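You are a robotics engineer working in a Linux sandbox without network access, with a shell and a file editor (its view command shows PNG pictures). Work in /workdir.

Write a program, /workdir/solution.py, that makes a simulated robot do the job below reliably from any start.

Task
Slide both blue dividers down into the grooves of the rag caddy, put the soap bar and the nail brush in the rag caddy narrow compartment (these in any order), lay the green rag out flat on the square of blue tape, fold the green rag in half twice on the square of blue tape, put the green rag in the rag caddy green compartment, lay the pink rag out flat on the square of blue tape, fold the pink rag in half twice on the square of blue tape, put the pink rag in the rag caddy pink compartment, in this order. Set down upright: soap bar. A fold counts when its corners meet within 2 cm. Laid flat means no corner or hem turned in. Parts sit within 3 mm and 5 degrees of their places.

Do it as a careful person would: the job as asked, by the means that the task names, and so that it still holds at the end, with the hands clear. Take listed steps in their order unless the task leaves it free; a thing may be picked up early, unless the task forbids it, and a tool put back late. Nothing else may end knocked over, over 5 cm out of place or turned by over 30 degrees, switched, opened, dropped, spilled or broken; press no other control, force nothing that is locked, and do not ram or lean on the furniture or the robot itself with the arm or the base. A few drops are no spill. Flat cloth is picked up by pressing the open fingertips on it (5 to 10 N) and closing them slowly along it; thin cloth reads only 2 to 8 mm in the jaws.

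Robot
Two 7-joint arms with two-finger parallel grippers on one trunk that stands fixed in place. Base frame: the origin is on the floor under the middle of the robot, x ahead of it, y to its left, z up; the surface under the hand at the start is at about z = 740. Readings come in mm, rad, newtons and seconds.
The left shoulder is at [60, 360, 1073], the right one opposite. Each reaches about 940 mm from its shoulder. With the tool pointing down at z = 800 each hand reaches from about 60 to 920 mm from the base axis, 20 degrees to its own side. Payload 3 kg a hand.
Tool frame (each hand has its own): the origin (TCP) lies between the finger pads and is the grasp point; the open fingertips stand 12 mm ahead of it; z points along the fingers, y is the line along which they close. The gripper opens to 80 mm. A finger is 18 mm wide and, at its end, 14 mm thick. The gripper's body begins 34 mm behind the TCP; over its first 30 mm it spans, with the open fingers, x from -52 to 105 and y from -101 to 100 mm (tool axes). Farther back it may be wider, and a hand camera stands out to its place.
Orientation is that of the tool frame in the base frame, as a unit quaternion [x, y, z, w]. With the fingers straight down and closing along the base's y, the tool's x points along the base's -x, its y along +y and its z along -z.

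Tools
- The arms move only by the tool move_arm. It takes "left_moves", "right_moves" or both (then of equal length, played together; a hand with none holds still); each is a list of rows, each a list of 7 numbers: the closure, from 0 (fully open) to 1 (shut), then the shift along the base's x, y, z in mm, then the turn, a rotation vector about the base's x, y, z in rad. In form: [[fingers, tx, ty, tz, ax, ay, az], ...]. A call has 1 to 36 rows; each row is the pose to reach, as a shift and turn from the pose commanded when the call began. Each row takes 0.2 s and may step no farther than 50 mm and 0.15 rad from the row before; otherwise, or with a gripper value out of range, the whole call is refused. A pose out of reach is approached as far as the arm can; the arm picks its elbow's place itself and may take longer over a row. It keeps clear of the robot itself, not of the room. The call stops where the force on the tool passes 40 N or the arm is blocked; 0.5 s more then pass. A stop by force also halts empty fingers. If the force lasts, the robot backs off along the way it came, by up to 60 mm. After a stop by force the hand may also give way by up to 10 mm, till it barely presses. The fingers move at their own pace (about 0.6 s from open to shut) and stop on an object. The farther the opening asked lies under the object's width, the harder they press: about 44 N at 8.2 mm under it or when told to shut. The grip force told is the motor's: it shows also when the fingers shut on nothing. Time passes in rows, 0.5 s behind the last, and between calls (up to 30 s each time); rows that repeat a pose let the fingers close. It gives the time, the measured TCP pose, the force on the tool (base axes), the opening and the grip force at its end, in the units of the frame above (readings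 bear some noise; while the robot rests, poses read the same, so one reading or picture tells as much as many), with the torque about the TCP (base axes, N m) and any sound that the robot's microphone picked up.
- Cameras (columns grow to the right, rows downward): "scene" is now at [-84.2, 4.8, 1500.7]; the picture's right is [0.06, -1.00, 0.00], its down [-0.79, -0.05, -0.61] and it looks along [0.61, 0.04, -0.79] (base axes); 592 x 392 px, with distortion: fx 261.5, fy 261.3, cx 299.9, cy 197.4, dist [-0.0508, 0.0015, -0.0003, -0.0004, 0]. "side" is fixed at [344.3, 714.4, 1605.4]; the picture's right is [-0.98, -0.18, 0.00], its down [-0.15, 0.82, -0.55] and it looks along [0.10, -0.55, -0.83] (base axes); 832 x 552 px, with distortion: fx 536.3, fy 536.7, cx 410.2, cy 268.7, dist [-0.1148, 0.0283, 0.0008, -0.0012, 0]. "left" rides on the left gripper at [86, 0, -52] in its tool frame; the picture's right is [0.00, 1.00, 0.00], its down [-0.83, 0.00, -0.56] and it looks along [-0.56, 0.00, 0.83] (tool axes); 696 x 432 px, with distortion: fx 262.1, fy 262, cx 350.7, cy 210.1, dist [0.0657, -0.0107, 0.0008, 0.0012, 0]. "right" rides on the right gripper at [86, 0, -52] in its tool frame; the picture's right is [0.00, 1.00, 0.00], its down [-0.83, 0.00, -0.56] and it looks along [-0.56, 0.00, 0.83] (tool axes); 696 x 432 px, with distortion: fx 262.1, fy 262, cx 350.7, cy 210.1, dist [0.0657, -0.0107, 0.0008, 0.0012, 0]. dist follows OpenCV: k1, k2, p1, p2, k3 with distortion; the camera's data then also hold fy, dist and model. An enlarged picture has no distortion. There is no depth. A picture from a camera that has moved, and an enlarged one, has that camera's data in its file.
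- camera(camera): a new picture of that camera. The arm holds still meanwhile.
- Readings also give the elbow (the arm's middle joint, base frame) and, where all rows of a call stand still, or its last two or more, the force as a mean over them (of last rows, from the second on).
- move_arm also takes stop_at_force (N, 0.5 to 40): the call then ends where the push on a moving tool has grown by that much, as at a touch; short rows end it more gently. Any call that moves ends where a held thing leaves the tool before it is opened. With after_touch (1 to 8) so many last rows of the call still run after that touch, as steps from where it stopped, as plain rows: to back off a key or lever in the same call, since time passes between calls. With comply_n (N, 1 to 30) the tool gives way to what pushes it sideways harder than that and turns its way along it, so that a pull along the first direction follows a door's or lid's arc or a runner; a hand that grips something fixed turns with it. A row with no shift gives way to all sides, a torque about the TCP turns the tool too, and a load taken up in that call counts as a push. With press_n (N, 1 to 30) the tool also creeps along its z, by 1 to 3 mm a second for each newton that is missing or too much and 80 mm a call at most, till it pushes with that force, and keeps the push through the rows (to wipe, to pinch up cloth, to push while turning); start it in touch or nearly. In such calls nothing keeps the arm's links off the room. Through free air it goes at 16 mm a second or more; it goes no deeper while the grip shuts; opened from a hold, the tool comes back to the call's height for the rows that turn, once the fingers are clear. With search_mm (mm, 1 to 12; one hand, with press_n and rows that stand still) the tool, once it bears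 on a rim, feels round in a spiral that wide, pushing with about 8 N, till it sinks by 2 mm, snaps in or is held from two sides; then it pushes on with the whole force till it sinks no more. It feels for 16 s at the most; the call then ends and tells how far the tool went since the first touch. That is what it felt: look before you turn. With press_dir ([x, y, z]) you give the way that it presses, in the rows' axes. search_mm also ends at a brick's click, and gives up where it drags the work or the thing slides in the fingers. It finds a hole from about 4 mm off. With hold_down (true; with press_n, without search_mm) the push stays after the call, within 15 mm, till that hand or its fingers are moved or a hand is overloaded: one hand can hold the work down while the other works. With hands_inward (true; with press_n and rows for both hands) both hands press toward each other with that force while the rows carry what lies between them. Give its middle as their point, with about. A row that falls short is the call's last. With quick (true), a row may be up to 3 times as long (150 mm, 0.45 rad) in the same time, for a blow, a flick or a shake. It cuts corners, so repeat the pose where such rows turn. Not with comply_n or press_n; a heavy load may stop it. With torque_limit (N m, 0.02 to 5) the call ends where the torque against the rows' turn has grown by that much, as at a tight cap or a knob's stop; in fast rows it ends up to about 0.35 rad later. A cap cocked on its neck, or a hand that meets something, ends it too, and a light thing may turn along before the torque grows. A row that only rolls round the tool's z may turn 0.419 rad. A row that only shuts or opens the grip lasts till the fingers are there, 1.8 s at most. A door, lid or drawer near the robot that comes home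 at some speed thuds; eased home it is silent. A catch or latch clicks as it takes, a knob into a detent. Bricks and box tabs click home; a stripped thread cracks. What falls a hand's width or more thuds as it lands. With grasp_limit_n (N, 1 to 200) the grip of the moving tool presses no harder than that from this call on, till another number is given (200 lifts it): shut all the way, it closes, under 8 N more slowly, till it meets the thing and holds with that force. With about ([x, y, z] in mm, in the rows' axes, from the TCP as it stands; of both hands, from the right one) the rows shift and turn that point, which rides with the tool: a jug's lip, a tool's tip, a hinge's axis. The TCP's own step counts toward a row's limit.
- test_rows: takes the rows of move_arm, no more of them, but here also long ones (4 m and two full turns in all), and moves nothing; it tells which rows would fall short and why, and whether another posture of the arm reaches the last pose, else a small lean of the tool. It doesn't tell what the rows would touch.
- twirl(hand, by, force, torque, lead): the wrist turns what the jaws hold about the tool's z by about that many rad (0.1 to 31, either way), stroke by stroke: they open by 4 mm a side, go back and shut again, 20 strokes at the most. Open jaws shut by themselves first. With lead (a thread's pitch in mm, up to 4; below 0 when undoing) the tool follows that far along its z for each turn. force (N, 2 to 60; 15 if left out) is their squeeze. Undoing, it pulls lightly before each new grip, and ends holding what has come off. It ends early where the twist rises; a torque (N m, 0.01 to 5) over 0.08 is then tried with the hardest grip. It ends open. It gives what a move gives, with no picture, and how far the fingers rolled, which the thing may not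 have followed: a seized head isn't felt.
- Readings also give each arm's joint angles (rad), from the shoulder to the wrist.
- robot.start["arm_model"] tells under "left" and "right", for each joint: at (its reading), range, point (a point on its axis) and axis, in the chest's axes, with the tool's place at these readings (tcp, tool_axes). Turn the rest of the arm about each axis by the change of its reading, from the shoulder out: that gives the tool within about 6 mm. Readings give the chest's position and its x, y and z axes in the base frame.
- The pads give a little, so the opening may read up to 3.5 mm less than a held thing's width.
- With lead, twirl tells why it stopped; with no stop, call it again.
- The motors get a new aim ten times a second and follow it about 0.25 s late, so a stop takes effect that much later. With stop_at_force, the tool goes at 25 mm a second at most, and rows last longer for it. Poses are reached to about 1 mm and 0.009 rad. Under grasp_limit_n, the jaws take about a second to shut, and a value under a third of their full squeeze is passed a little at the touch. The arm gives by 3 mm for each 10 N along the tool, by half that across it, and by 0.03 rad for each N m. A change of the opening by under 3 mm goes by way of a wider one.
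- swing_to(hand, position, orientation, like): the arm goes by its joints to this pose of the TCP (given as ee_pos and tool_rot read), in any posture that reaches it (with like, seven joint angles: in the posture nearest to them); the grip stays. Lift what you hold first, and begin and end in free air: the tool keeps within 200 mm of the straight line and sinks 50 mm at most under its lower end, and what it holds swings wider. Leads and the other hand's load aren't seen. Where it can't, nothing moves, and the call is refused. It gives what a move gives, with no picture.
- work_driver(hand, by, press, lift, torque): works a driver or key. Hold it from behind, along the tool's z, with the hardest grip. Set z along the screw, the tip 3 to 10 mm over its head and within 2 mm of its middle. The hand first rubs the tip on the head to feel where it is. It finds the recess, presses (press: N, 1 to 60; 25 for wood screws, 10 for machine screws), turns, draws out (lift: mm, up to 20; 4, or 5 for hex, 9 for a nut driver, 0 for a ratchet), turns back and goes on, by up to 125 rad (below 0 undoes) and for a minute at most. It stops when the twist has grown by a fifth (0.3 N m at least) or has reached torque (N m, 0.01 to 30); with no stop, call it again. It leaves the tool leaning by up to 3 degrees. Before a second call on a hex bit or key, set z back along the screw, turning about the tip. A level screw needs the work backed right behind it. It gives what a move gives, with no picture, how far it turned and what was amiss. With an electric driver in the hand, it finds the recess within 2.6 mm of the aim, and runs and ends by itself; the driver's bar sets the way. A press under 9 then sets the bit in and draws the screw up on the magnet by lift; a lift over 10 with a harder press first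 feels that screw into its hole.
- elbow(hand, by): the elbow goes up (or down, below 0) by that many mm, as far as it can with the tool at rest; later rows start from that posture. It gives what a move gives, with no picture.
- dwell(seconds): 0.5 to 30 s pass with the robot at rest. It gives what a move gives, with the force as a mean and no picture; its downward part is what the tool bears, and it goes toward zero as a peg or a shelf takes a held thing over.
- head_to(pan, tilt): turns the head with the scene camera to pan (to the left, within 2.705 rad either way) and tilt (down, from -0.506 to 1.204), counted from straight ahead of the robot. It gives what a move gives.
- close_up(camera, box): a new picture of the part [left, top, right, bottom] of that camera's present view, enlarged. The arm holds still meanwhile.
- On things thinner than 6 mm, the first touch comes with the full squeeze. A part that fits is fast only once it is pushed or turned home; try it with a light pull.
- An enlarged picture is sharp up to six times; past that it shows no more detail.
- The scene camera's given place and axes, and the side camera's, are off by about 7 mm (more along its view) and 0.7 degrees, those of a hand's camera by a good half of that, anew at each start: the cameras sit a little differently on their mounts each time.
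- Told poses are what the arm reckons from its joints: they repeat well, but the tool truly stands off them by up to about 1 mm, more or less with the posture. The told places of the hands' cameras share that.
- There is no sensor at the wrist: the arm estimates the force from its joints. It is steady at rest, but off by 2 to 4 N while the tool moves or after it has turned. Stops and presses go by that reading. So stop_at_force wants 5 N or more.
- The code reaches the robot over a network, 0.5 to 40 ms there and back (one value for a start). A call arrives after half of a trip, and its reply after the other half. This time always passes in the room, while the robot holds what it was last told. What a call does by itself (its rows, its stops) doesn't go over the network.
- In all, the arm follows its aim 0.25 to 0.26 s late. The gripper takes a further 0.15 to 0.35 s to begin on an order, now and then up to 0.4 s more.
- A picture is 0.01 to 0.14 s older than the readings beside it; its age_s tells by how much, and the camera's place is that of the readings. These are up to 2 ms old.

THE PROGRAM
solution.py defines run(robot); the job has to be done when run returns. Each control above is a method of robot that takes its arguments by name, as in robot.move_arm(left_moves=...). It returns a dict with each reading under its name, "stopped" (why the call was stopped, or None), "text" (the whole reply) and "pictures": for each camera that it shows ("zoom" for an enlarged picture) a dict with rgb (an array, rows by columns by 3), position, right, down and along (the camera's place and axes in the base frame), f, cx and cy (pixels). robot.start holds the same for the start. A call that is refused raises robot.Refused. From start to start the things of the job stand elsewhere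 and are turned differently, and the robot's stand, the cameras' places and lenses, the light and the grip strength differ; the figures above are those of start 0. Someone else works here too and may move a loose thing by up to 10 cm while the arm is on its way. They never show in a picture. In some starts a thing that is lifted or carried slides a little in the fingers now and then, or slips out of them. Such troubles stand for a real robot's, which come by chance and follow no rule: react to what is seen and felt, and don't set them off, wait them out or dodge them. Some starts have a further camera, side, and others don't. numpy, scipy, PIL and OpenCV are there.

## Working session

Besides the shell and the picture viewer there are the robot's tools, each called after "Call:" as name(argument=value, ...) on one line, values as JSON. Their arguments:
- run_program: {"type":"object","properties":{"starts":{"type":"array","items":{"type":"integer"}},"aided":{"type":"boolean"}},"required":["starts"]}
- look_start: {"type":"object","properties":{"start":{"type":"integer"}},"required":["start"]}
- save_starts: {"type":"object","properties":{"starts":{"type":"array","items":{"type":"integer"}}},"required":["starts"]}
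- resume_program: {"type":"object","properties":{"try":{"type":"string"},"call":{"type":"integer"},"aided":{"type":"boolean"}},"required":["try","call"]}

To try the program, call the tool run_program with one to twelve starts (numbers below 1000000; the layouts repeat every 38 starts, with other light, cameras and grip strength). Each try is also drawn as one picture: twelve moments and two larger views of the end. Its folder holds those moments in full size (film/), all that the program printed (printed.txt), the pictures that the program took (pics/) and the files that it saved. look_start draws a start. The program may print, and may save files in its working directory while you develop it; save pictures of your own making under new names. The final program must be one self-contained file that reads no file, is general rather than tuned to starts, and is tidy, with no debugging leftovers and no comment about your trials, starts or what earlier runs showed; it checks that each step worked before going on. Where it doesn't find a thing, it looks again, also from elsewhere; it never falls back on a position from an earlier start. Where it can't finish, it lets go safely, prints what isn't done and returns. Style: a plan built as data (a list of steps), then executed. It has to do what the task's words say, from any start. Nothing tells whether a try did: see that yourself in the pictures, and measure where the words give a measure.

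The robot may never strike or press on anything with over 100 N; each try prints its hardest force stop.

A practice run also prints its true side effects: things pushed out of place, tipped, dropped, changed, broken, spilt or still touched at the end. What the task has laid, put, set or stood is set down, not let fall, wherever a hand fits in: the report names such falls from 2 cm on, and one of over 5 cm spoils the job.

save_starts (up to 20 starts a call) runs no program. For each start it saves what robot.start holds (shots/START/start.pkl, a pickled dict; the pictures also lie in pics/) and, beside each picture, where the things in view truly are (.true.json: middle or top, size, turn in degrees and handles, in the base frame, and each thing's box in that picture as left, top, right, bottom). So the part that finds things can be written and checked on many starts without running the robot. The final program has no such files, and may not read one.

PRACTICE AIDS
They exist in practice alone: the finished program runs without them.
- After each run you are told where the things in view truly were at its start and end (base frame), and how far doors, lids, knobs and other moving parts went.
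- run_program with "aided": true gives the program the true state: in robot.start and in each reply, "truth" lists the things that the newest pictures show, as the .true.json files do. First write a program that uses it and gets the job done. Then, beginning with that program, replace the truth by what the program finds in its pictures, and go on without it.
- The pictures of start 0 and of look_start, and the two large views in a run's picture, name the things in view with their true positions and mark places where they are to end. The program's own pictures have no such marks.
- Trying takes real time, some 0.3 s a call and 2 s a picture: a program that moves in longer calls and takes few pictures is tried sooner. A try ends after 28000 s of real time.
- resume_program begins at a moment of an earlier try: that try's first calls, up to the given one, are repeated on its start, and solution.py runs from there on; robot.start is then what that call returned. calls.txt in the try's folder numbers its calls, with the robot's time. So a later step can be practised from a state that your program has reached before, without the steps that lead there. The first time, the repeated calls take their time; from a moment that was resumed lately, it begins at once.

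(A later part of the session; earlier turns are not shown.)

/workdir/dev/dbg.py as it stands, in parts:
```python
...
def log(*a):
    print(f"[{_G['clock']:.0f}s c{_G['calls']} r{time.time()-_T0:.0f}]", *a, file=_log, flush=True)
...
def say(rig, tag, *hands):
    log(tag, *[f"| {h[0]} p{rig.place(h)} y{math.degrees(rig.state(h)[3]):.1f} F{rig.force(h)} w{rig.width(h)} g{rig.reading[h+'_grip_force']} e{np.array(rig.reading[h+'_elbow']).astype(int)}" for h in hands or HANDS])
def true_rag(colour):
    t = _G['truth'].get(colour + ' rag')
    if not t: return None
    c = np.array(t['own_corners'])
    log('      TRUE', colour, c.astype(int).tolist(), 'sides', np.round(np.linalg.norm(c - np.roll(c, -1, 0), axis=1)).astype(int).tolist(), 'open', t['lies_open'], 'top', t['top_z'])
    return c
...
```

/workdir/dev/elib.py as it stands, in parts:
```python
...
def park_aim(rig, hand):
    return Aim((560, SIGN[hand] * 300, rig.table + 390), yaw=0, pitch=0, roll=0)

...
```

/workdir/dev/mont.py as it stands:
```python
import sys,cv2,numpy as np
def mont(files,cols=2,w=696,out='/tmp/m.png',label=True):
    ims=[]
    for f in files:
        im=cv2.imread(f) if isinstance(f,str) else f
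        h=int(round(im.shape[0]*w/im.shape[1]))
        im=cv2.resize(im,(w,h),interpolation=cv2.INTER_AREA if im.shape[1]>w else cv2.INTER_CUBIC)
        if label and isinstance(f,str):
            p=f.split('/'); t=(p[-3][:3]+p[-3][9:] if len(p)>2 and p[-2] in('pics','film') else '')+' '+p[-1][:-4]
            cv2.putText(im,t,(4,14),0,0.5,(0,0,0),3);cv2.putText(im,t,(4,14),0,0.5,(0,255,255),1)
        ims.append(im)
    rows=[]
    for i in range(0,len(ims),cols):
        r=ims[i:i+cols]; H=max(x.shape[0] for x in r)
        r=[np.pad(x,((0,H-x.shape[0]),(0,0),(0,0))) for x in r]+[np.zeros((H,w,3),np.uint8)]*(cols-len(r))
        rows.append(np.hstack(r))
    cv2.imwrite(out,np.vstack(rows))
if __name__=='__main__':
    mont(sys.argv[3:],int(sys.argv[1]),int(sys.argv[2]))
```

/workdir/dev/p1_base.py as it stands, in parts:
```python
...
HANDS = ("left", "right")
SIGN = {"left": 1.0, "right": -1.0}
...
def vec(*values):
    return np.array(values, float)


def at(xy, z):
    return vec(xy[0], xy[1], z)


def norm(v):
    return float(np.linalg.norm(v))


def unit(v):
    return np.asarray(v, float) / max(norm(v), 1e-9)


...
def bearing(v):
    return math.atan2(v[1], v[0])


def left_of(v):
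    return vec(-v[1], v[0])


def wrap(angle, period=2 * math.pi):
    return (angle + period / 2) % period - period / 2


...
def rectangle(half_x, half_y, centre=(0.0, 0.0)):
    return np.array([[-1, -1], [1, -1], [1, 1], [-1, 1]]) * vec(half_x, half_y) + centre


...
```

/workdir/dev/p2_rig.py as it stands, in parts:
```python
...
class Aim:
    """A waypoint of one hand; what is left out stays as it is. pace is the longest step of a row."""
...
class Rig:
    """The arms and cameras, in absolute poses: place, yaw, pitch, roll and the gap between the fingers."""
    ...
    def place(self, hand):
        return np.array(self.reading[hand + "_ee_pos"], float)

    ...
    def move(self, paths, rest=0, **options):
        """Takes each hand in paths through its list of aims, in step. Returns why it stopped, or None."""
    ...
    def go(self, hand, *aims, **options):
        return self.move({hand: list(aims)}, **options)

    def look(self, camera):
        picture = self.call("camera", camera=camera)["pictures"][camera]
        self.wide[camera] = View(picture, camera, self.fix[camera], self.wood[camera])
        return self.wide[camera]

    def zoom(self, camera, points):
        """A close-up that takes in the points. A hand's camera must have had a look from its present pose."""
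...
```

View /tmp/m.png

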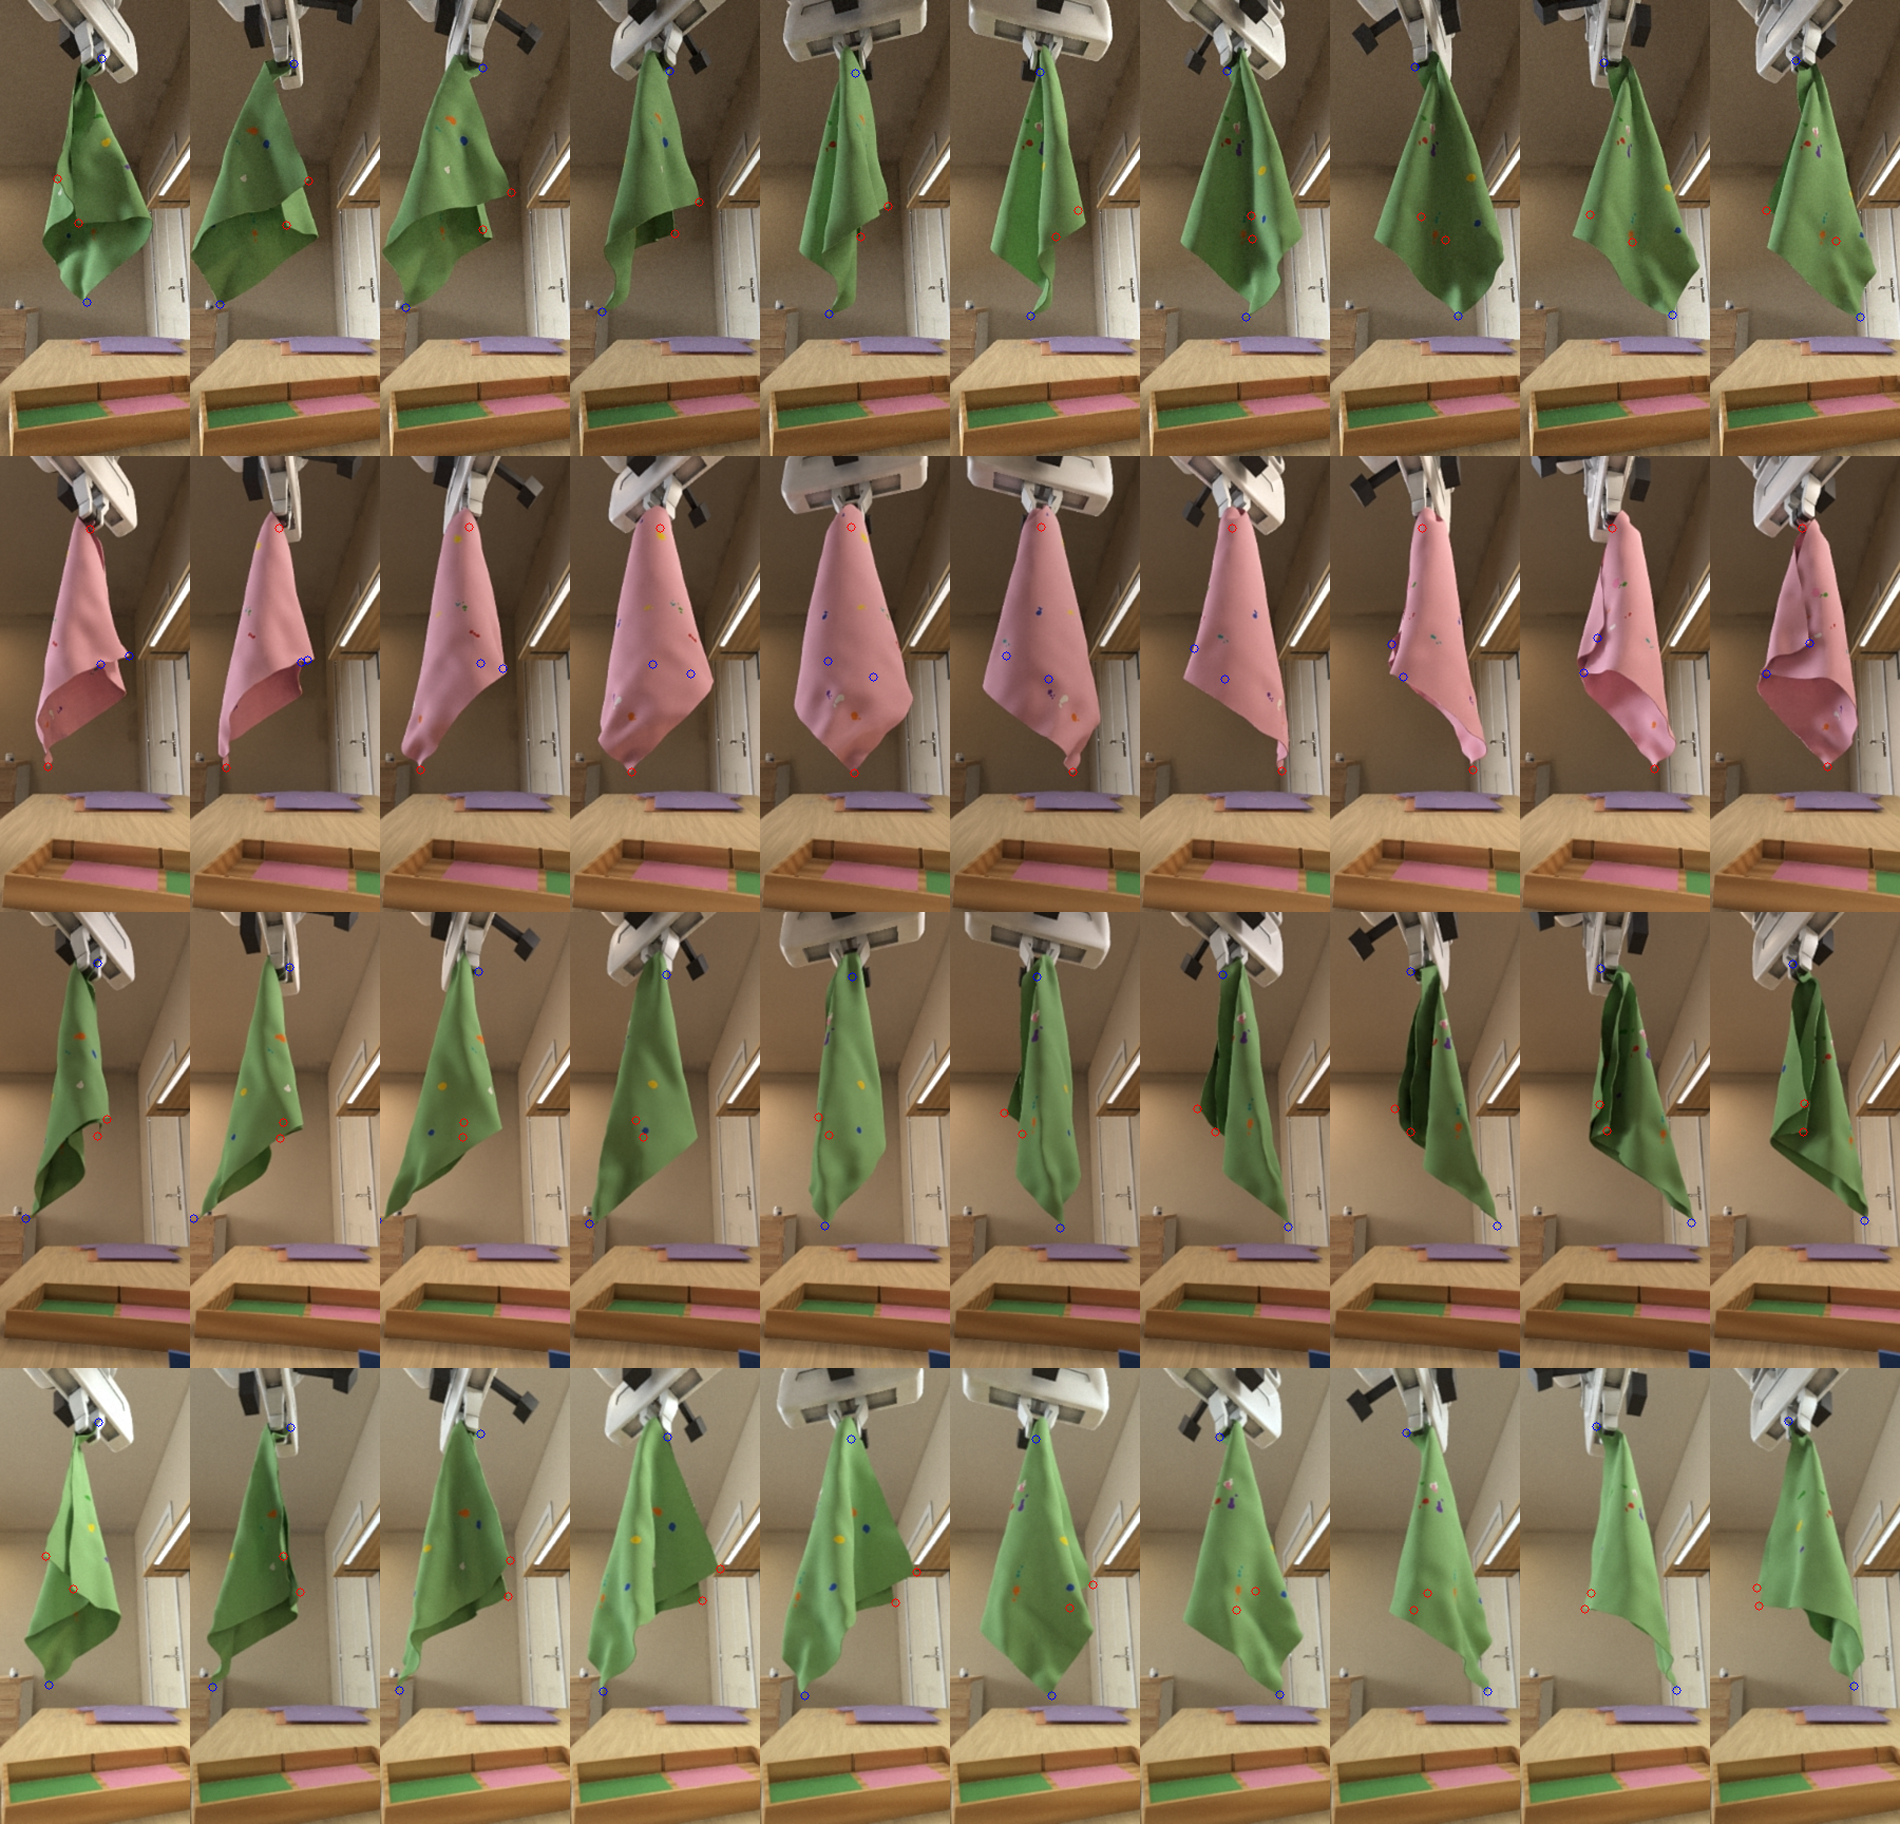

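```bash
cd /workdir; tail -12 runs/006_start50/calls.txt | cut -c1-200; tail -8 runs/006_start50/log.txt | cut -c1-300; grep calib runs/006_start50/log.txt; tail -5 runs/006_start50/printed.txt | cut -c1-300
```

```text
60 79.0 s move_arm
61 79.0 s camera
62 80.5 s move_arm
63 80.5 s camera
64 85.4 s move_arm
65 85.5 s close_up
66 89.8 s move_arm
67 89.8 s camera
68 89.8 s camera
69 91.8 s move_arm
70 95.1 s move_arm
71 95.1 s close_up
[80s c62 r213] took | l p[ 520.1   44.7 1274.9] y-188.5 F[ 2.   2.4 -0.1] w1.9 g29.5 e[ 133  310 1387] | r p[ 512.   -19.7 1071.2] y89.8 F[-0.1  1.4  2.5] w1.9 g28.8 e[ 161 -319 1381]
[80s c63 r213]       TRUE green [[537, 42, 1274], [520, -10, 1031], [446, 71, 932], [511, -37, 1062]] sides [249, 148, 181, 228] open 0.12 top 1285.0
[80s c63 r213] span 214.07220744412396
[85s c64 r228] spread | l p[ 619.8   68.  1099.6] y-89.8 F[2.  0.6 0. ] w1.9 g29.6 e[ 190  277 1361] | r p[ 620.  -147.2 1099.7] y89.8 F[-0.4  3.9  0.2] w1.9 g28.6 e[ 171 -306 1374]
[85s c65 r230]       TRUE green [[620, 85, 1099], [619, 62, 848], [615, -195, 857], [619, -157, 1117]] sides [252, 257, 263, 243] open 0.13 top 1117.0
[90s c66 r248] laid | l p[378.8  67.7 755.7] y-89.8 F[1.5 2.  4.2] w1.9 g28.8 e[ 195  208 1328] | r p[ 378.7 -146.9  754.7] y89.8 F[-0.2  3.2  3.7] w1.9 g29.0 e[ 204 -237 1339]
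[95s c70 r263] parked | l p[ 559.7  300.2 1127.9] y-0.1 F[ 2.7  0.  -1.8] w32.0 g0.0 e[  91  383 1397] | r p[ 560.2 -300.1 1130.6] y-0.3 F[-0.7  1.4  0.4] w32.0 g0.0 e[  90 -380 1398]
[95s c71 r264]       TRUE green [[361, 85, 744], [618, 57, 741], [603, -205, 744], [346, -171, 741]] sides [259, 262, 259, 256] open 0.96 top 748.0
[12s c12 r16] calib [490.  -39.6] -0.11 n [344, 341, 344, 344, 321, 291, 344] med 0.167 ('left', [0.22, -0.31, -0.32], [-3.7, -3.3, -5.5]) ('right', [0.47, 0.55, -0.01], [3.9, 5.3, 7.3]) ('scene', [0.31, -0.01, 0.07], [-9.3, -8.3, -8.5])
```

```bash
cd /workdir/dev; cat > e7.py <<'E'


def rig_resume(robot):
    rig = Rig(robot)
    for c in ('left', 'right', 'scene'):
        rig.wood.setdefault(c, vec(0.17, -0.31))
    return rig

def peek(rig, colour, centre, half=180):
    rig.look('scene')
    rig.zoom('scene', np.c_[rectangle(half, half, centre[:2]), np.full(4, rig.table)])
    return true_rag(colour)

def fingers(rig, *hands):
    for h in hands:
        rig.look(h)
        rig.zoom(h, rig.place(h) + np.array([[a, b, c] for a in (-35, 35) for b in (-35, 35) for c in (-15, 15)]))

def run(robot):
    rig = rig_resume(robot)
    T = vec(490, -40)
    c = peek(rig, 'green', T)[:, :2]
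    far = {'left': 1, 'right': 2}; near = {'left': 0, 'right': 3}
    par = {'left': (8, 32), 'right': (14, 48)}
    P, Q, Y, D = {}, {}, {}, {}
    for h in HANDS:
        a, b = c[far[h]], c[near[h]]
        d = unit(b - a); e = unit(c[far[other(h)]] - a)
        P[h] = a + par[h][0] * d + 14 * e; Q[h] = b - 6 * d + 14 * e; D[h] = d
        Y[h] = facing(h) + wrap(bearing(d) + math.pi / 2 - facing(h), math.pi)
    rig.move({h: [Aim(at(P[h], 860), yaw=Y[h], gap=par[h][1]), Aim(at(P[h], 768)), Aim(at(P[h], 752), pace=6)] for h in HANDS}, rest=2)
    say(rig, 'down'); fingers(rig, *HANDS)
    rig.move({h: [Aim(gap=0, rows=6)] for h in HANDS}, rest=1)
    say(rig, 'pinched'); fingers(rig, *HANDS); true_rag('green')
    arc = lambda h, s: Aim(at(P[h] + (Q[h] - P[h]) * (1 - math.cos(s * math.pi)) / 2, 754 + 4 * s + 95 * math.sin(s * math.pi)), pace=25)
    rig.move({h: [arc(h, s) for s in (0.1, 0.2, 0.3, 0.4, 0.5)] for h in HANDS})
    say(rig, 'top'); fingers(rig, *HANDS); true_rag('green')
    rig.move({h: [arc(h, s) for s in (0.6, 0.7, 0.8, 0.9, 1.0)] for h in HANDS})
    say(rig, 'laid'); fingers(rig, *HANDS); true_rag('green')
    rig.move({h: [Aim(gap=24, rows=3)] for h in HANDS})
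    say(rig, 'open'); fingers(rig, *HANDS); true_rag('green')
    rig.move({h: [Aim((None, None, 800), pace=20)] for h in HANDS})
    for h in HANDS: rig.look(h)
    rig.move({h: [Aim((None, None, 900)), park_aim(rig, h)] for h in HANDS})
    peek(rig, 'green', T)
E
python3 build.py p1_base.py p2_rig.py p3_fit.py p4_cal.py dbg.py elib.py e7.py; cat >> elib.py <<'E'

def other(h): return 'left' if h == 'right' else 'right'
def facing(h): return -SIGN[h] * math.pi / 2
E
python3 build.py p1_base.py p2_rig.py p3_fit.py p4_cal.py dbg.py elib.py e7.py
```

```text
604 lines
607 lines
```

Call:
resume_program(try="006_start50", call=70, aided=true)

```text
start 50: the program ran to its end; ended at 131 s after 33 calls; force stops 0; side effects: none; picture: runs/008_start50/film.png
truly, at the start (base frame, mm): rag caddy middle [577.0, 291.0, 760.0], turned -73.0 degrees; divider middle [764.0, -98.0, 769.0], turned 63.0 degrees; divider middle [725.0, -78.0, 769.0], turned 63.0 degrees; soap bar middle [805.0, 30.0, 764.0], turned 153.0 degrees; rag caddy narrow compartment top [743.0, 341.0, 746.0], turned -73.0 degrees; nail brush middle [834.0, 87.0, 764.0], turned 153.0 degrees; green rag middle [403.0, -366.0, 758.0], its own corners [[357.0, -450.0, 742.0], [389.0, -370.0, 741.0], [381.0, -243.0, 741.0], [408.0, -431.0, 773.0]], 25% lying open; square of blue tape top [490.0, -40.0, 740.0], turned -90.0 degrees; rag caddy green compartment top [473.0, 259.0, 746.0], turned -73.0 degrees; pink rag middle [617.0, -429.0, 758.0], its own corners [[653.0, -455.0, 741.0], [631.0, -344.0, 741.0], [637.0, -381.0, 743.0], [562.0, -499.0, 741.0]], 27% lying open; rag caddy pink compartment top [639.0, 310.0, 746.0], turned -73.0 degrees; divider board middle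 [774.0, -30.0, 750.0], turned 63.0 degrees
truly, at the end (base frame, mm): rag caddy middle [577.0, 291.0, 760.0], turned -73.0 degrees; divider middle [764.0, -98.0, 769.0], turned 63.0 degrees; divider middle [725.0, -78.0, 769.0], turned 63.0 degrees; soap bar middle [805.0, 30.0, 764.0], turned 153.0 degrees; rag caddy narrow compartment top [743.0, 341.0, 746.0], turned -73.0 degrees; nail brush middle [834.0, 87.0, 764.0], turned 153.0 degrees; green rag middle [403.0, -48.0, 744.0], its own corners [[362.0, 79.0, 741.0], [374.0, 81.0, 751.0], [369.0, -162.0, 761.0], [367.0, -182.0, 741.0]], 47% lying open; square of blue tape top [490.0, -40.0, 740.0], turned -90.0 degrees; rag caddy green compartment top [473.0, 259.0, 746.0], turned -73.0 degrees; pink rag middle [617.0, -429.0, 758.0], its own corners [[653.0, -455.0, 741.0], [631.0, -344.0, 741.0], [637.0, -381.0, 743.0], [562.0, -499.0, 741.0]], 27% lying open; rag caddy pink compartment top [639.0, 310.0, 746.0], turned -73.0 degrees
```

```bash
cd /workdir/runs/008_start50; cut -c1-260 log.txt; ls pics/*.png | xargs -n1 basename | tr '\n' ' '; cd pics; python3 /workdir/dev/mont.py 4 480 $(ls *_zoom.png) $(ls *_left.png | tail -1) $(ls *_right.png | tail -1)
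```

```text
[0s c2 r187]       TRUE green [[361, 85, 744], [618, 57, 741], [603, -205, 744], [346, -171, 741]] sides [259, 262, 259, 256] open 0.96 top 748.0
[100s c3 r190] down | l p[608.8  43.6 754.1] y-96.2 F[2.4 0.3 5.1] w32.0 g0.9 e[ 286  199 1245] | r p[ 589.9 -189.3  753.9] y83.2 F[-2.6  2.4  6.7] w48.0 g0.7 e[ 282 -244 1282]
[113s c8 r219] pinched | l p[609.7  43.2 754.2] y-96.2 F[1.8 2.  5.2] w1.6 g29.2 e[ 286  200 1244] | r p[ 590.5 -188.1  754.6] y83.1 F[-0.9  3.9  6.7] w7.0 g7.8 e[ 282 -244 1283]
[113s c12 r222]       TRUE green [[370, 79, 742], [611, 58, 741], [593, -190, 756], [360, -183, 741]] sides [242, 249, 234, 262] open 0.92 top 756.0
[116s c13 r228] top | l p[487.   58.5 848.7] y-96.2 F[2.  1.3 0.1] w1.3 g29.5 e[ 191  245 1349] | r p[ 469.7 -174.8  847.1] y83.0 F[-0.8  3.1 -0.5] w2.6 g28.6 e[ 171 -291 1372]
[116s c17 r231]       TRUE green [[364, 79, 741], [488, 73, 836], [470, -170, 847], [367, -182, 741]] sides [156, 244, 148, 261] open 0.55 top 847.0
[119s c18 r237] laid | l p[365.6  70.3 758.4] y-96.2 F[ 2.5  0.1 -0.1] w1.3 g29.0 e[ 190  212 1333] | r p[ 354.1 -157.3  761.2] y83.0 F[0.  3.5 9.9] w2.6 g29.0 e[ 193 -245 1349]
[119s c22 r240]       TRUE green [[362, 79, 741], [368, 85, 745], [355, -152, 761], [367, -182, 741]] sides [9, 238, 38, 261] open 0.46 top 761.0
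[126s c23 r254] open | l p[365.7  70.2 758.2] y-96.2 F[ 2.7  1.9 -0.4] w24.3 g0.1 e[ 190  212 1333] | r p[ 354.  -157.7  762. ] y83.0 F[-1.5  3.4  0. ] w24.0 g0.0 e[ 191 -245 1349]
[126s c27 r257]       TRUE green [[362, 79, 741], [374, 80, 749], [365, -161, 766], [367, -182, 741]] sides [14, 242, 33, 261] open 0.47 top 766.0
[131s c33 r265]       TRUE green [[362, 79, 741], [374, 81, 751], [369, -162, 761], [367, -182, 741]] sides [16, 243, 28, 261] open 0.47 top 765.0
085_scene.png 086_zoom.png 088_left.png 089_zoom.png 090_right.png 091_zoom.png 094_left.png 095_zoom.png 096_right.png 097_zoom.png 099_left.png 100_zoom.png 101_right.png 102_zoom.png 104_left.png 105_zoom.png 106_right.png 107_zoom.png 110_left.png 111_zoom.png 112_right.png 113_zoom.png 115_left.png 116_right.png 118_scene.png 119_zoom.png 
```

View /tmp/m.png

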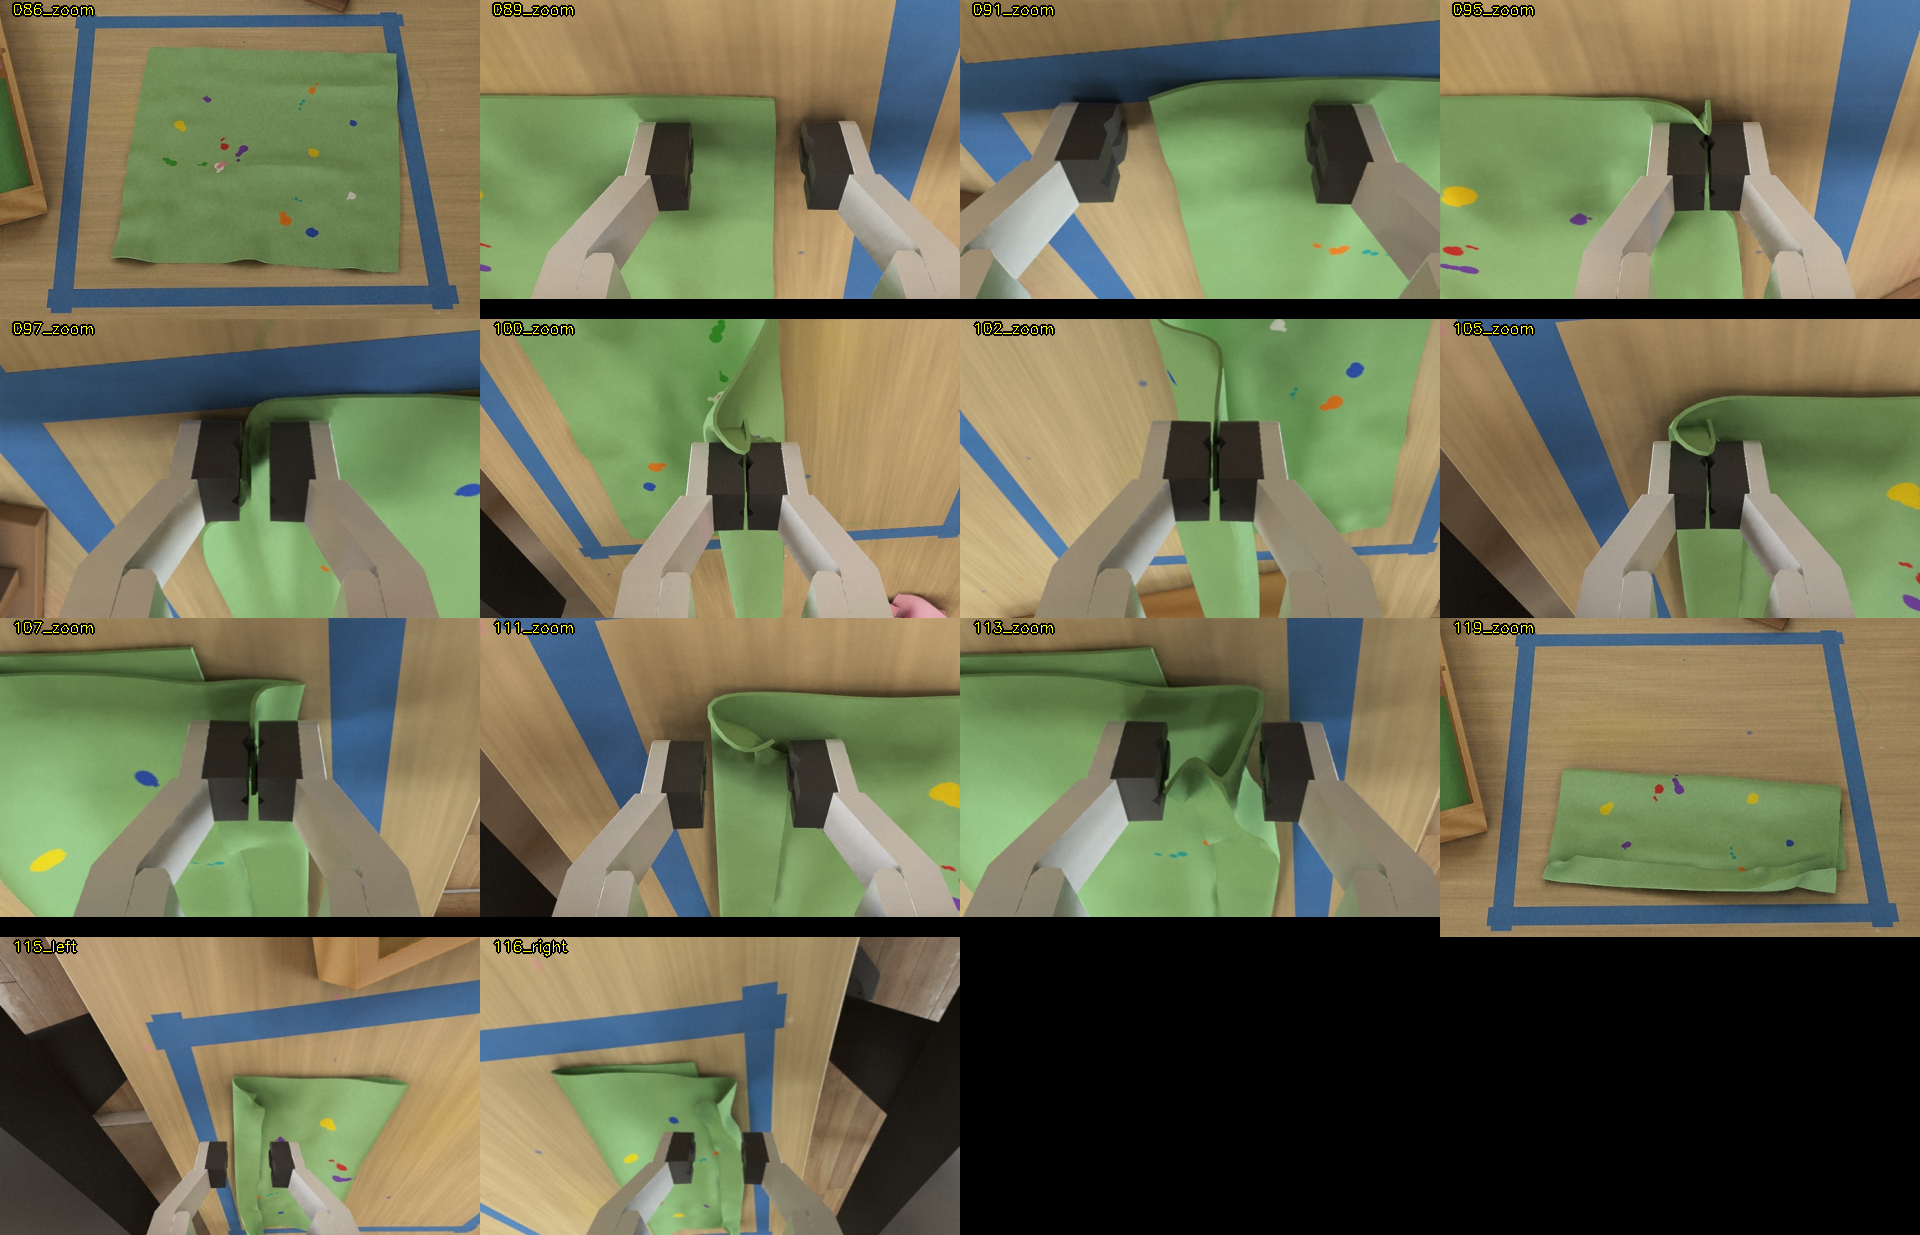

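```bash
cd /workdir/dev; cat >> elib.py <<'E'

def rig_resume(robot):
    rig = Rig(robot)
    for c in ('left', 'right', 'scene'):
        rig.wood.setdefault(c, vec(0.17, -0.31))
    return rig

def peek(rig, colour, centre, half=180, z=None):
    rig.look('scene')
    rig.zoom('scene', np.c_[rectangle(half, half, centre[:2]), np.full(4, z or rig.table)])
    return true_rag(colour)

def fingers(rig, *hands):
    for h in hands:
        rig.look(h)
        rig.zoom(h, rig.place(h) + np.array([[a, b, c] for a in (-35, 35) for b in (-35, 35) for c in (-15, 15)]))
E
cat > e8.py <<'E'


def run(robot):
    rig = rig_resume(robot)
    T = vec(490, -40)
    c = peek(rig, 'green', T)[:, :2]
    m = {'left': (c[0] + c[1]) / 2, 'right': (c[2] + c[3]) / 2}
    e = unit(m['left'] - m['right'])
    P = {h: m[h] - SIGN[h] * 18 * e for h in HANDS}
    span = norm(P['left'] - P['right'])
    rig.move({h: [Aim(at(P[h], 860), yaw=facing(h) + wrap(bearing(e) - math.pi / 2), gap=36), Aim(at(P[h], 768)), Aim(at(P[h], 752), pace=6)] for h in HANDS}, rest=1)
    say(rig, 'down')
    rig.move({h: [Aim(gap=0)] for h in HANDS}, rest=1)
    say(rig, 'pinched'); fingers(rig, *HANDS); true_rag('green')
    rig.move({h: [Aim((None, None, 800), pace=25), Aim((None, None, 895), pace=40), Aim((T[0] + 170, T[1] + SIGN[h] * span / 2, 895), yaw=facing(h))] for h in HANDS})
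    say(rig, 'top'); [rig.look(h) for h in HANDS]; true_rag('green')
    rig.move({h: [Aim((None, None, 870)), Aim((T[0] + 70, None, 825), pace=30), Aim((T[0] - 40, None, 768), pace=30), Aim((T[0] - 52, None, 759), pace=10)] for h in HANDS})
    say(rig, 'laid'); fingers(rig, *HANDS); true_rag('green')
    rig.move({h: [Aim(gap=24)] for h in HANDS})
    fingers(rig, 'left'); true_rag('green')
    rig.move({h: [Aim((T[0] - 90, None, 759), pace=10), Aim((None, None, 800), pace=20)] for h in HANDS})
    for h in HANDS: rig.look(h)
    rig.move({h: [Aim((None, None, 900)), park_aim(rig, h)] for h in HANDS})
    c = peek(rig, 'green', T)[:, :2]
    log('FOLD1 miss', norm(c[0] - c[1]), norm(c[2] - c[3]))
    # second fold, one hand
    a, b = (c[0] + c[1]) / 2, (c[2] + c[3]) / 2
    e = unit(a - b); p = (a + b) / 2 + left_of(e) * 62
    h = 'left'
    rig.go(h, Aim(at(p, 860), yaw=wrap(bearing(e) - math.pi / 2), gap=44), Aim(at(p, 770)), Aim(at(p, 753.5), pace=6), rest=1)
    say(rig, 'down', h)
    rig.go(h, Aim(gap=0), rest=1)
    say(rig, 'pinched', h); fingers(rig, h); true_rag('green')
    rig.go(h, Aim((None, None, 800), pace=25), Aim((None, None, 900), pace=40), Aim((T[0], T[1] - 160, 900), yaw=0))
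    say(rig, 'top', h); rig.look(h); peek(rig, 'green', vec(T[0], T[1] - 160), 100, 830)
    rig.go(h, Aim((None, None, 875)), Aim((None, T[1] - 65, 830), pace=30), Aim((None, T[1] + 40, 772), pace=30), Aim((None, T[1] + 52, 763), pace=10))
    say(rig, 'laid', h); fingers(rig, h); true_rag('green')
    rig.go(h, Aim(gap=28))
    rig.go(h, Aim((None, T[1] + 95, 763), pace=10), Aim((None, None, 810), pace=20))
    rig.look(h)
    rig.go(h, Aim((None, None, 900)), park_aim(rig, h))
    c = peek(rig, 'green', T, 110)
    log('FOLD2 miss', np.linalg.norm(c[:, None] - c[None], axis=2))
E
python3 build.py p1_base.py p2_rig.py p3_fit.py p4_cal.py dbg.py elib.py e8.py
```

```text
621 lines
```

Call:
resume_program(try="006_start50", call=70, aided=true)

```text
start 50: the program ran to its end; ended at 137 s after 42 calls; force stops 0; side effects: none; picture: runs/009_start50/film.png
truly, at the start (base frame, mm): rag caddy middle [577.0, 291.0, 760.0], turned -73.0 degrees; divider middle [764.0, -98.0, 769.0], turned 63.0 degrees; divider middle [725.0, -78.0, 769.0], turned 63.0 degrees; soap bar middle [805.0, 30.0, 764.0], turned 153.0 degrees; rag caddy narrow compartment top [743.0, 341.0, 746.0], turned -73.0 degrees; nail brush middle [834.0, 87.0, 764.0], turned 153.0 degrees; green rag middle [403.0, -366.0, 758.0], its own corners [[357.0, -450.0, 742.0], [389.0, -370.0, 741.0], [381.0, -243.0, 741.0], [408.0, -431.0, 773.0]], 25% lying open; square of blue tape top [490.0, -40.0, 740.0], turned -90.0 degrees; rag caddy green compartment top [473.0, 259.0, 746.0], turned -73.0 degrees; pink rag middle [617.0, -429.0, 758.0], its own corners [[653.0, -455.0, 741.0], [631.0, -344.0, 741.0], [637.0, -381.0, 743.0], [562.0, -499.0, 741.0]], 27% lying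 open; rag caddy pink compartment top [639.0, 310.0, 746.0], turned -73.0 degrees; divider board middle [774.0, -30.0, 750.0], turned 63.0 degrees
truly, at the end (base frame, mm): rag caddy middle [577.0, 291.0, 760.0], turned -73.0 degrees; divider middle [764.0, -98.0, 769.0], turned 63.0 degrees; divider middle [725.0, -78.0, 769.0], turned 63.0 degrees; soap bar middle [805.0, 30.0, 764.0], turned 153.0 degrees; rag caddy narrow compartment top [743.0, 341.0, 746.0], turned -73.0 degrees; nail brush middle [834.0, 87.0, 764.0], turned 153.0 degrees; green rag middle [485.0, -68.0, 748.0], its own corners [[473.0, -84.0, 741.0], [565.0, -91.0, 741.0], [581.0, -93.0, 746.0], [431.0, -171.0, 741.0]], 35% lying open; square of blue tape top [490.0, -40.0, 740.0], turned -90.0 degrees; rag caddy green compartment top [473.0, 259.0, 746.0], turned -73.0 degrees; pink rag middle [617.0, -429.0, 758.0], its own corners [[653.0, -455.0, 741.0], [631.0, -344.0, 741.0], [637.0, -381.0, 743.0], [562.0, -499.0, 741.0]], 27% lying open; rag caddy pink compartment top [639.0, 310.0, 746.0], turned -73.0 degrees
```

```bash
cd /workdir/runs/009_start50; cut -c1-260 log.txt; cd pics; python3 /workdir/dev/mont.py 5 384 $(ls *.png | grep -v scene | grep -v ^000)
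```

```text
[0s c2 r4]       TRUE green [[361, 85, 744], [618, 57, 741], [603, -205, 744], [346, -171, 741]] sides [259, 262, 259, 256] open 0.96 top 748.0
[99s c3 r8] down | l p[488.1  52.6 754. ] y-93.2 F[ 2.1 -0.6  5.9] w34.9 g0.5 e[ 236  199 1296] | r p[ 475.6 -170.2  753.8] y87.1 F[-1.8  1.9  7. ] w34.9 g0.0 e[ 236 -237 1319]
[102s c4 r14] pinched | l p[488.1  52.9 754. ] y-93.1 F[0.7 0.4 4.1] w2.2 g28.5 e[ 236  199 1296] | r p[ 475.6 -170.3  753.8] y87.0 F[-0.9  2.1  5.5] w2.6 g28.7 e[ 236 -237 1319]
[102s c8 r17]       TRUE green [[376, 88, 741], [603, 62, 741], [590, -204, 745], [362, -179, 741]] sides [228, 266, 229, 267] open 0.88 top 759.0
[105s c9 r28] top | l p[659.8  71.4 893. ] y-90.3 F[2.  2.3 1. ] w2.2 g29.4 e[ 260  227 1294] | r p[ 659.4 -151.3  892.7] y89.9 F[-1.1  2.9  0.7] w2.6 g29.1 e[ 252 -245 1311]
[105s c11 r30]       TRUE green [[643, 95, 763], [650, 83, 761], [654, -179, 763], [648, -167, 762]] sides [14, 262, 13, 262] open 0.1 top 893.0
[108s c12 r43] laid | l p[438.3  72.2 758.9] y-90.3 F[2.7 1.8 3.3] w2.2 g28.9 e[ 211  203 1316] | r p[ 438.  -151.6  759. ] y90.3 F[-0.2  3.7  1.9] w2.6 g29.2 e[ 216 -232 1330]
[108s c16 r46]       TRUE green [[551, 98, 741], [556, 86, 742], [557, -177, 745], [551, -168, 741]] sides [13, 263, 12, 266] open 0.49 top 759.0
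[114s c19 r61]       TRUE green [[551, 98, 741], [556, 86, 742], [557, -177, 745], [551, -168, 741]] sides [13, 263, 12, 266] open 0.5 top 755.0
[120s c25 r71]       TRUE green [[551, 98, 741], [556, 86, 743], [557, -177, 745], [551, -168, 741]] sides [13, 263, 12, 266] open 0.51 top 755.0
[120s c25 r71] FOLD1 miss 13.0 10.816653826391969
[124s c26 r76] down | l p[491.5 -40.9 754.6] y0.3 F[1.1 1.  0.9] w44.2 g0.1 e[ 231  164 1270]
[126s c27 r81] pinched | l p[491.4 -41.  754.6] y0.2 F[1.  2.8 1.5] w2.2 g29.0 e[ 231  164 1270]
[126s c29 r83]       TRUE green [[550, 94, 741], [557, 72, 743], [552, -165, 745], [550, -163, 742]] sides [23, 237, 4, 257] open 0.45 top 766.0
[128s c30 r90] top | l p[ 489.9 -200.   900. ] y0.3 F[ 3.1  0.8 -1.5] w2.2 g29.1 e[ 202  140 1269]
[128s c33 r92]       TRUE green [[464, -103, 741], [549, -203, 766], [554, -209, 763], [425, -194, 742]] sides [134, 8, 132, 99] open 0.16 top 900.0
[131s c34 r102] laid | l p[489.9  12.2 762.6] y0.2 F[ 3.3  0.6 -0.3] w2.2 g28.7 e[ 230  188 1292]
[131s c36 r104]       TRUE green [[473, -84, 741], [565, -92, 741], [581, -93, 746], [431, -171, 741]] sides [92, 17, 169, 97] open 0.34 top 779.0
[137s c42 r115]       TRUE green [[473, -84, 741], [565, -91, 741], [581, -93, 746], [431, -171, 741]] sides [92, 17, 169, 97] open 0.35 top 778.0
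[137s c42 r115] FOLD2 miss [[  0.   92.3 108.5  96.6]
 [ 92.3   0.   16.9 156.1]
 [108.5  16.9   0.  169.1]
 [ 96.6 156.1 169.1   0. ]]
```

View /tmp/m.png

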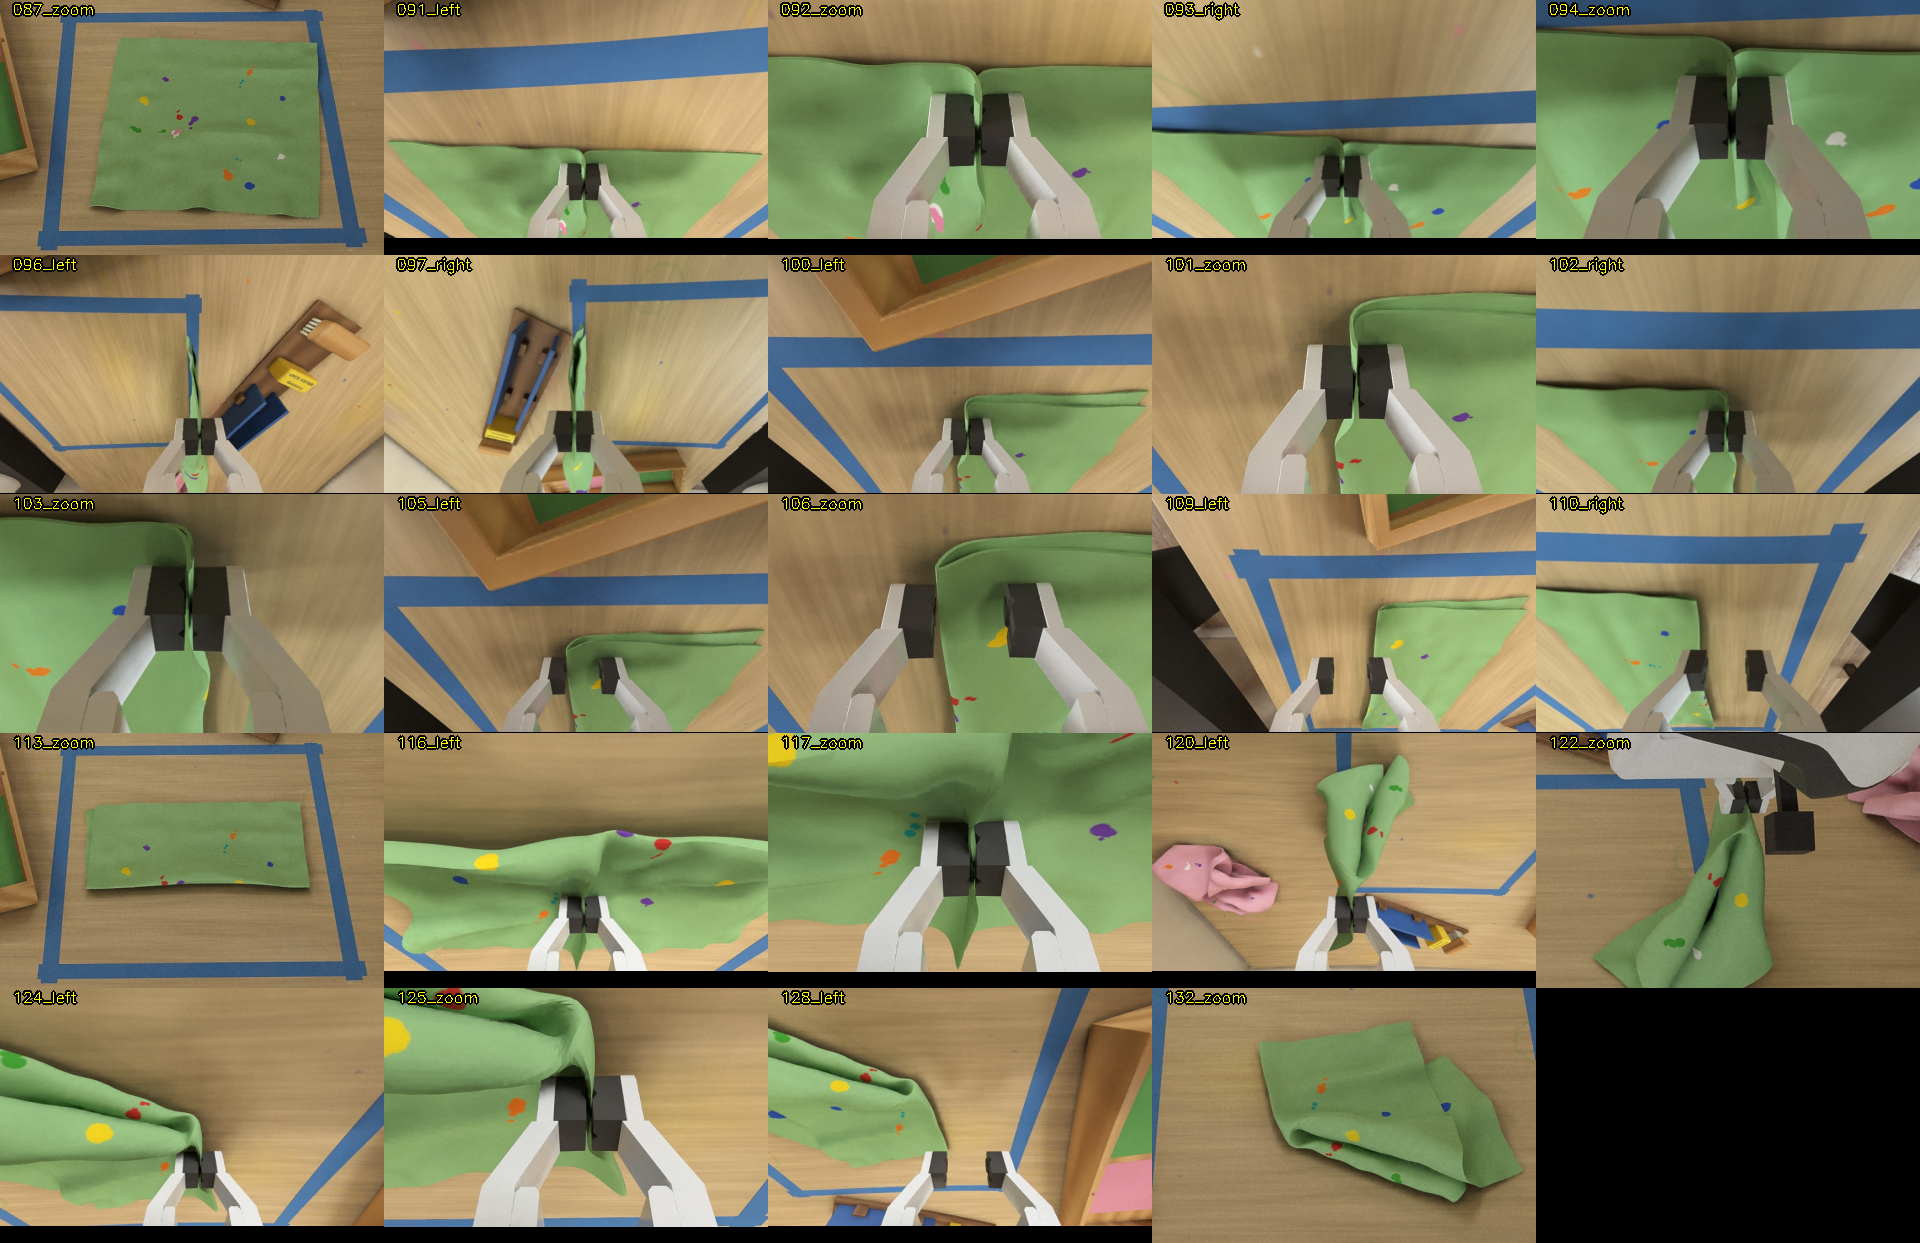

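```bash
cd /workdir/dev; sed -n 88,98p ../runs/009_start50/calls.txt; cat > e9.py <<'E'


def run(robot):
    rig = rig_resume(robot)
    T = vec(490, -40)
    h = 'left'
    for p, z, gap, yaw in (((505, 45), 752.5, 36, 0), ((505, -120), 750.5, 36, 0), ((505, -40), 748.5, 36, 0), ((540, -40), 751, 36, 0), ((448, -40), 751, 44, 0)):
        p = vec(*p)
        rig.go(h, Aim(at(p, 800), yaw=yaw, gap=gap), Aim(at(p, 770)), Aim(at(p, z), pace=6), rest=1)
        say(rig, f'down {p} {z}', h)
        rig.go(h, Aim(gap=0), rest=1)
        say(rig, 'pinched', h); rig.look(h); true_rag('green')
        rig.go(h, Aim(gap=gap + 2))
        rig.go(h, Aim(at(p, 800), pace=20))
        rig.look(h); true_rag('green')
    rig.go(h, Aim((None, None, 900)), park_aim(rig, h))
    peek(rig, 'green', T)
E
python3 build.py p1_base.py p2_rig.py p3_fit.py p4_cal.py dbg.py elib.py e9.py
```

```text
88 114.1 s camera
89 114.1 s close_up
90 116.2 s move_arm
91 116.2 s camera
92 116.2 s camera
93 119.9 s move_arm
94 119.9 s camera
95 119.9 s close_up
96 123.6 s move_arm
97 125.9 s move_arm
98 125.9 s camera
595 lines
```

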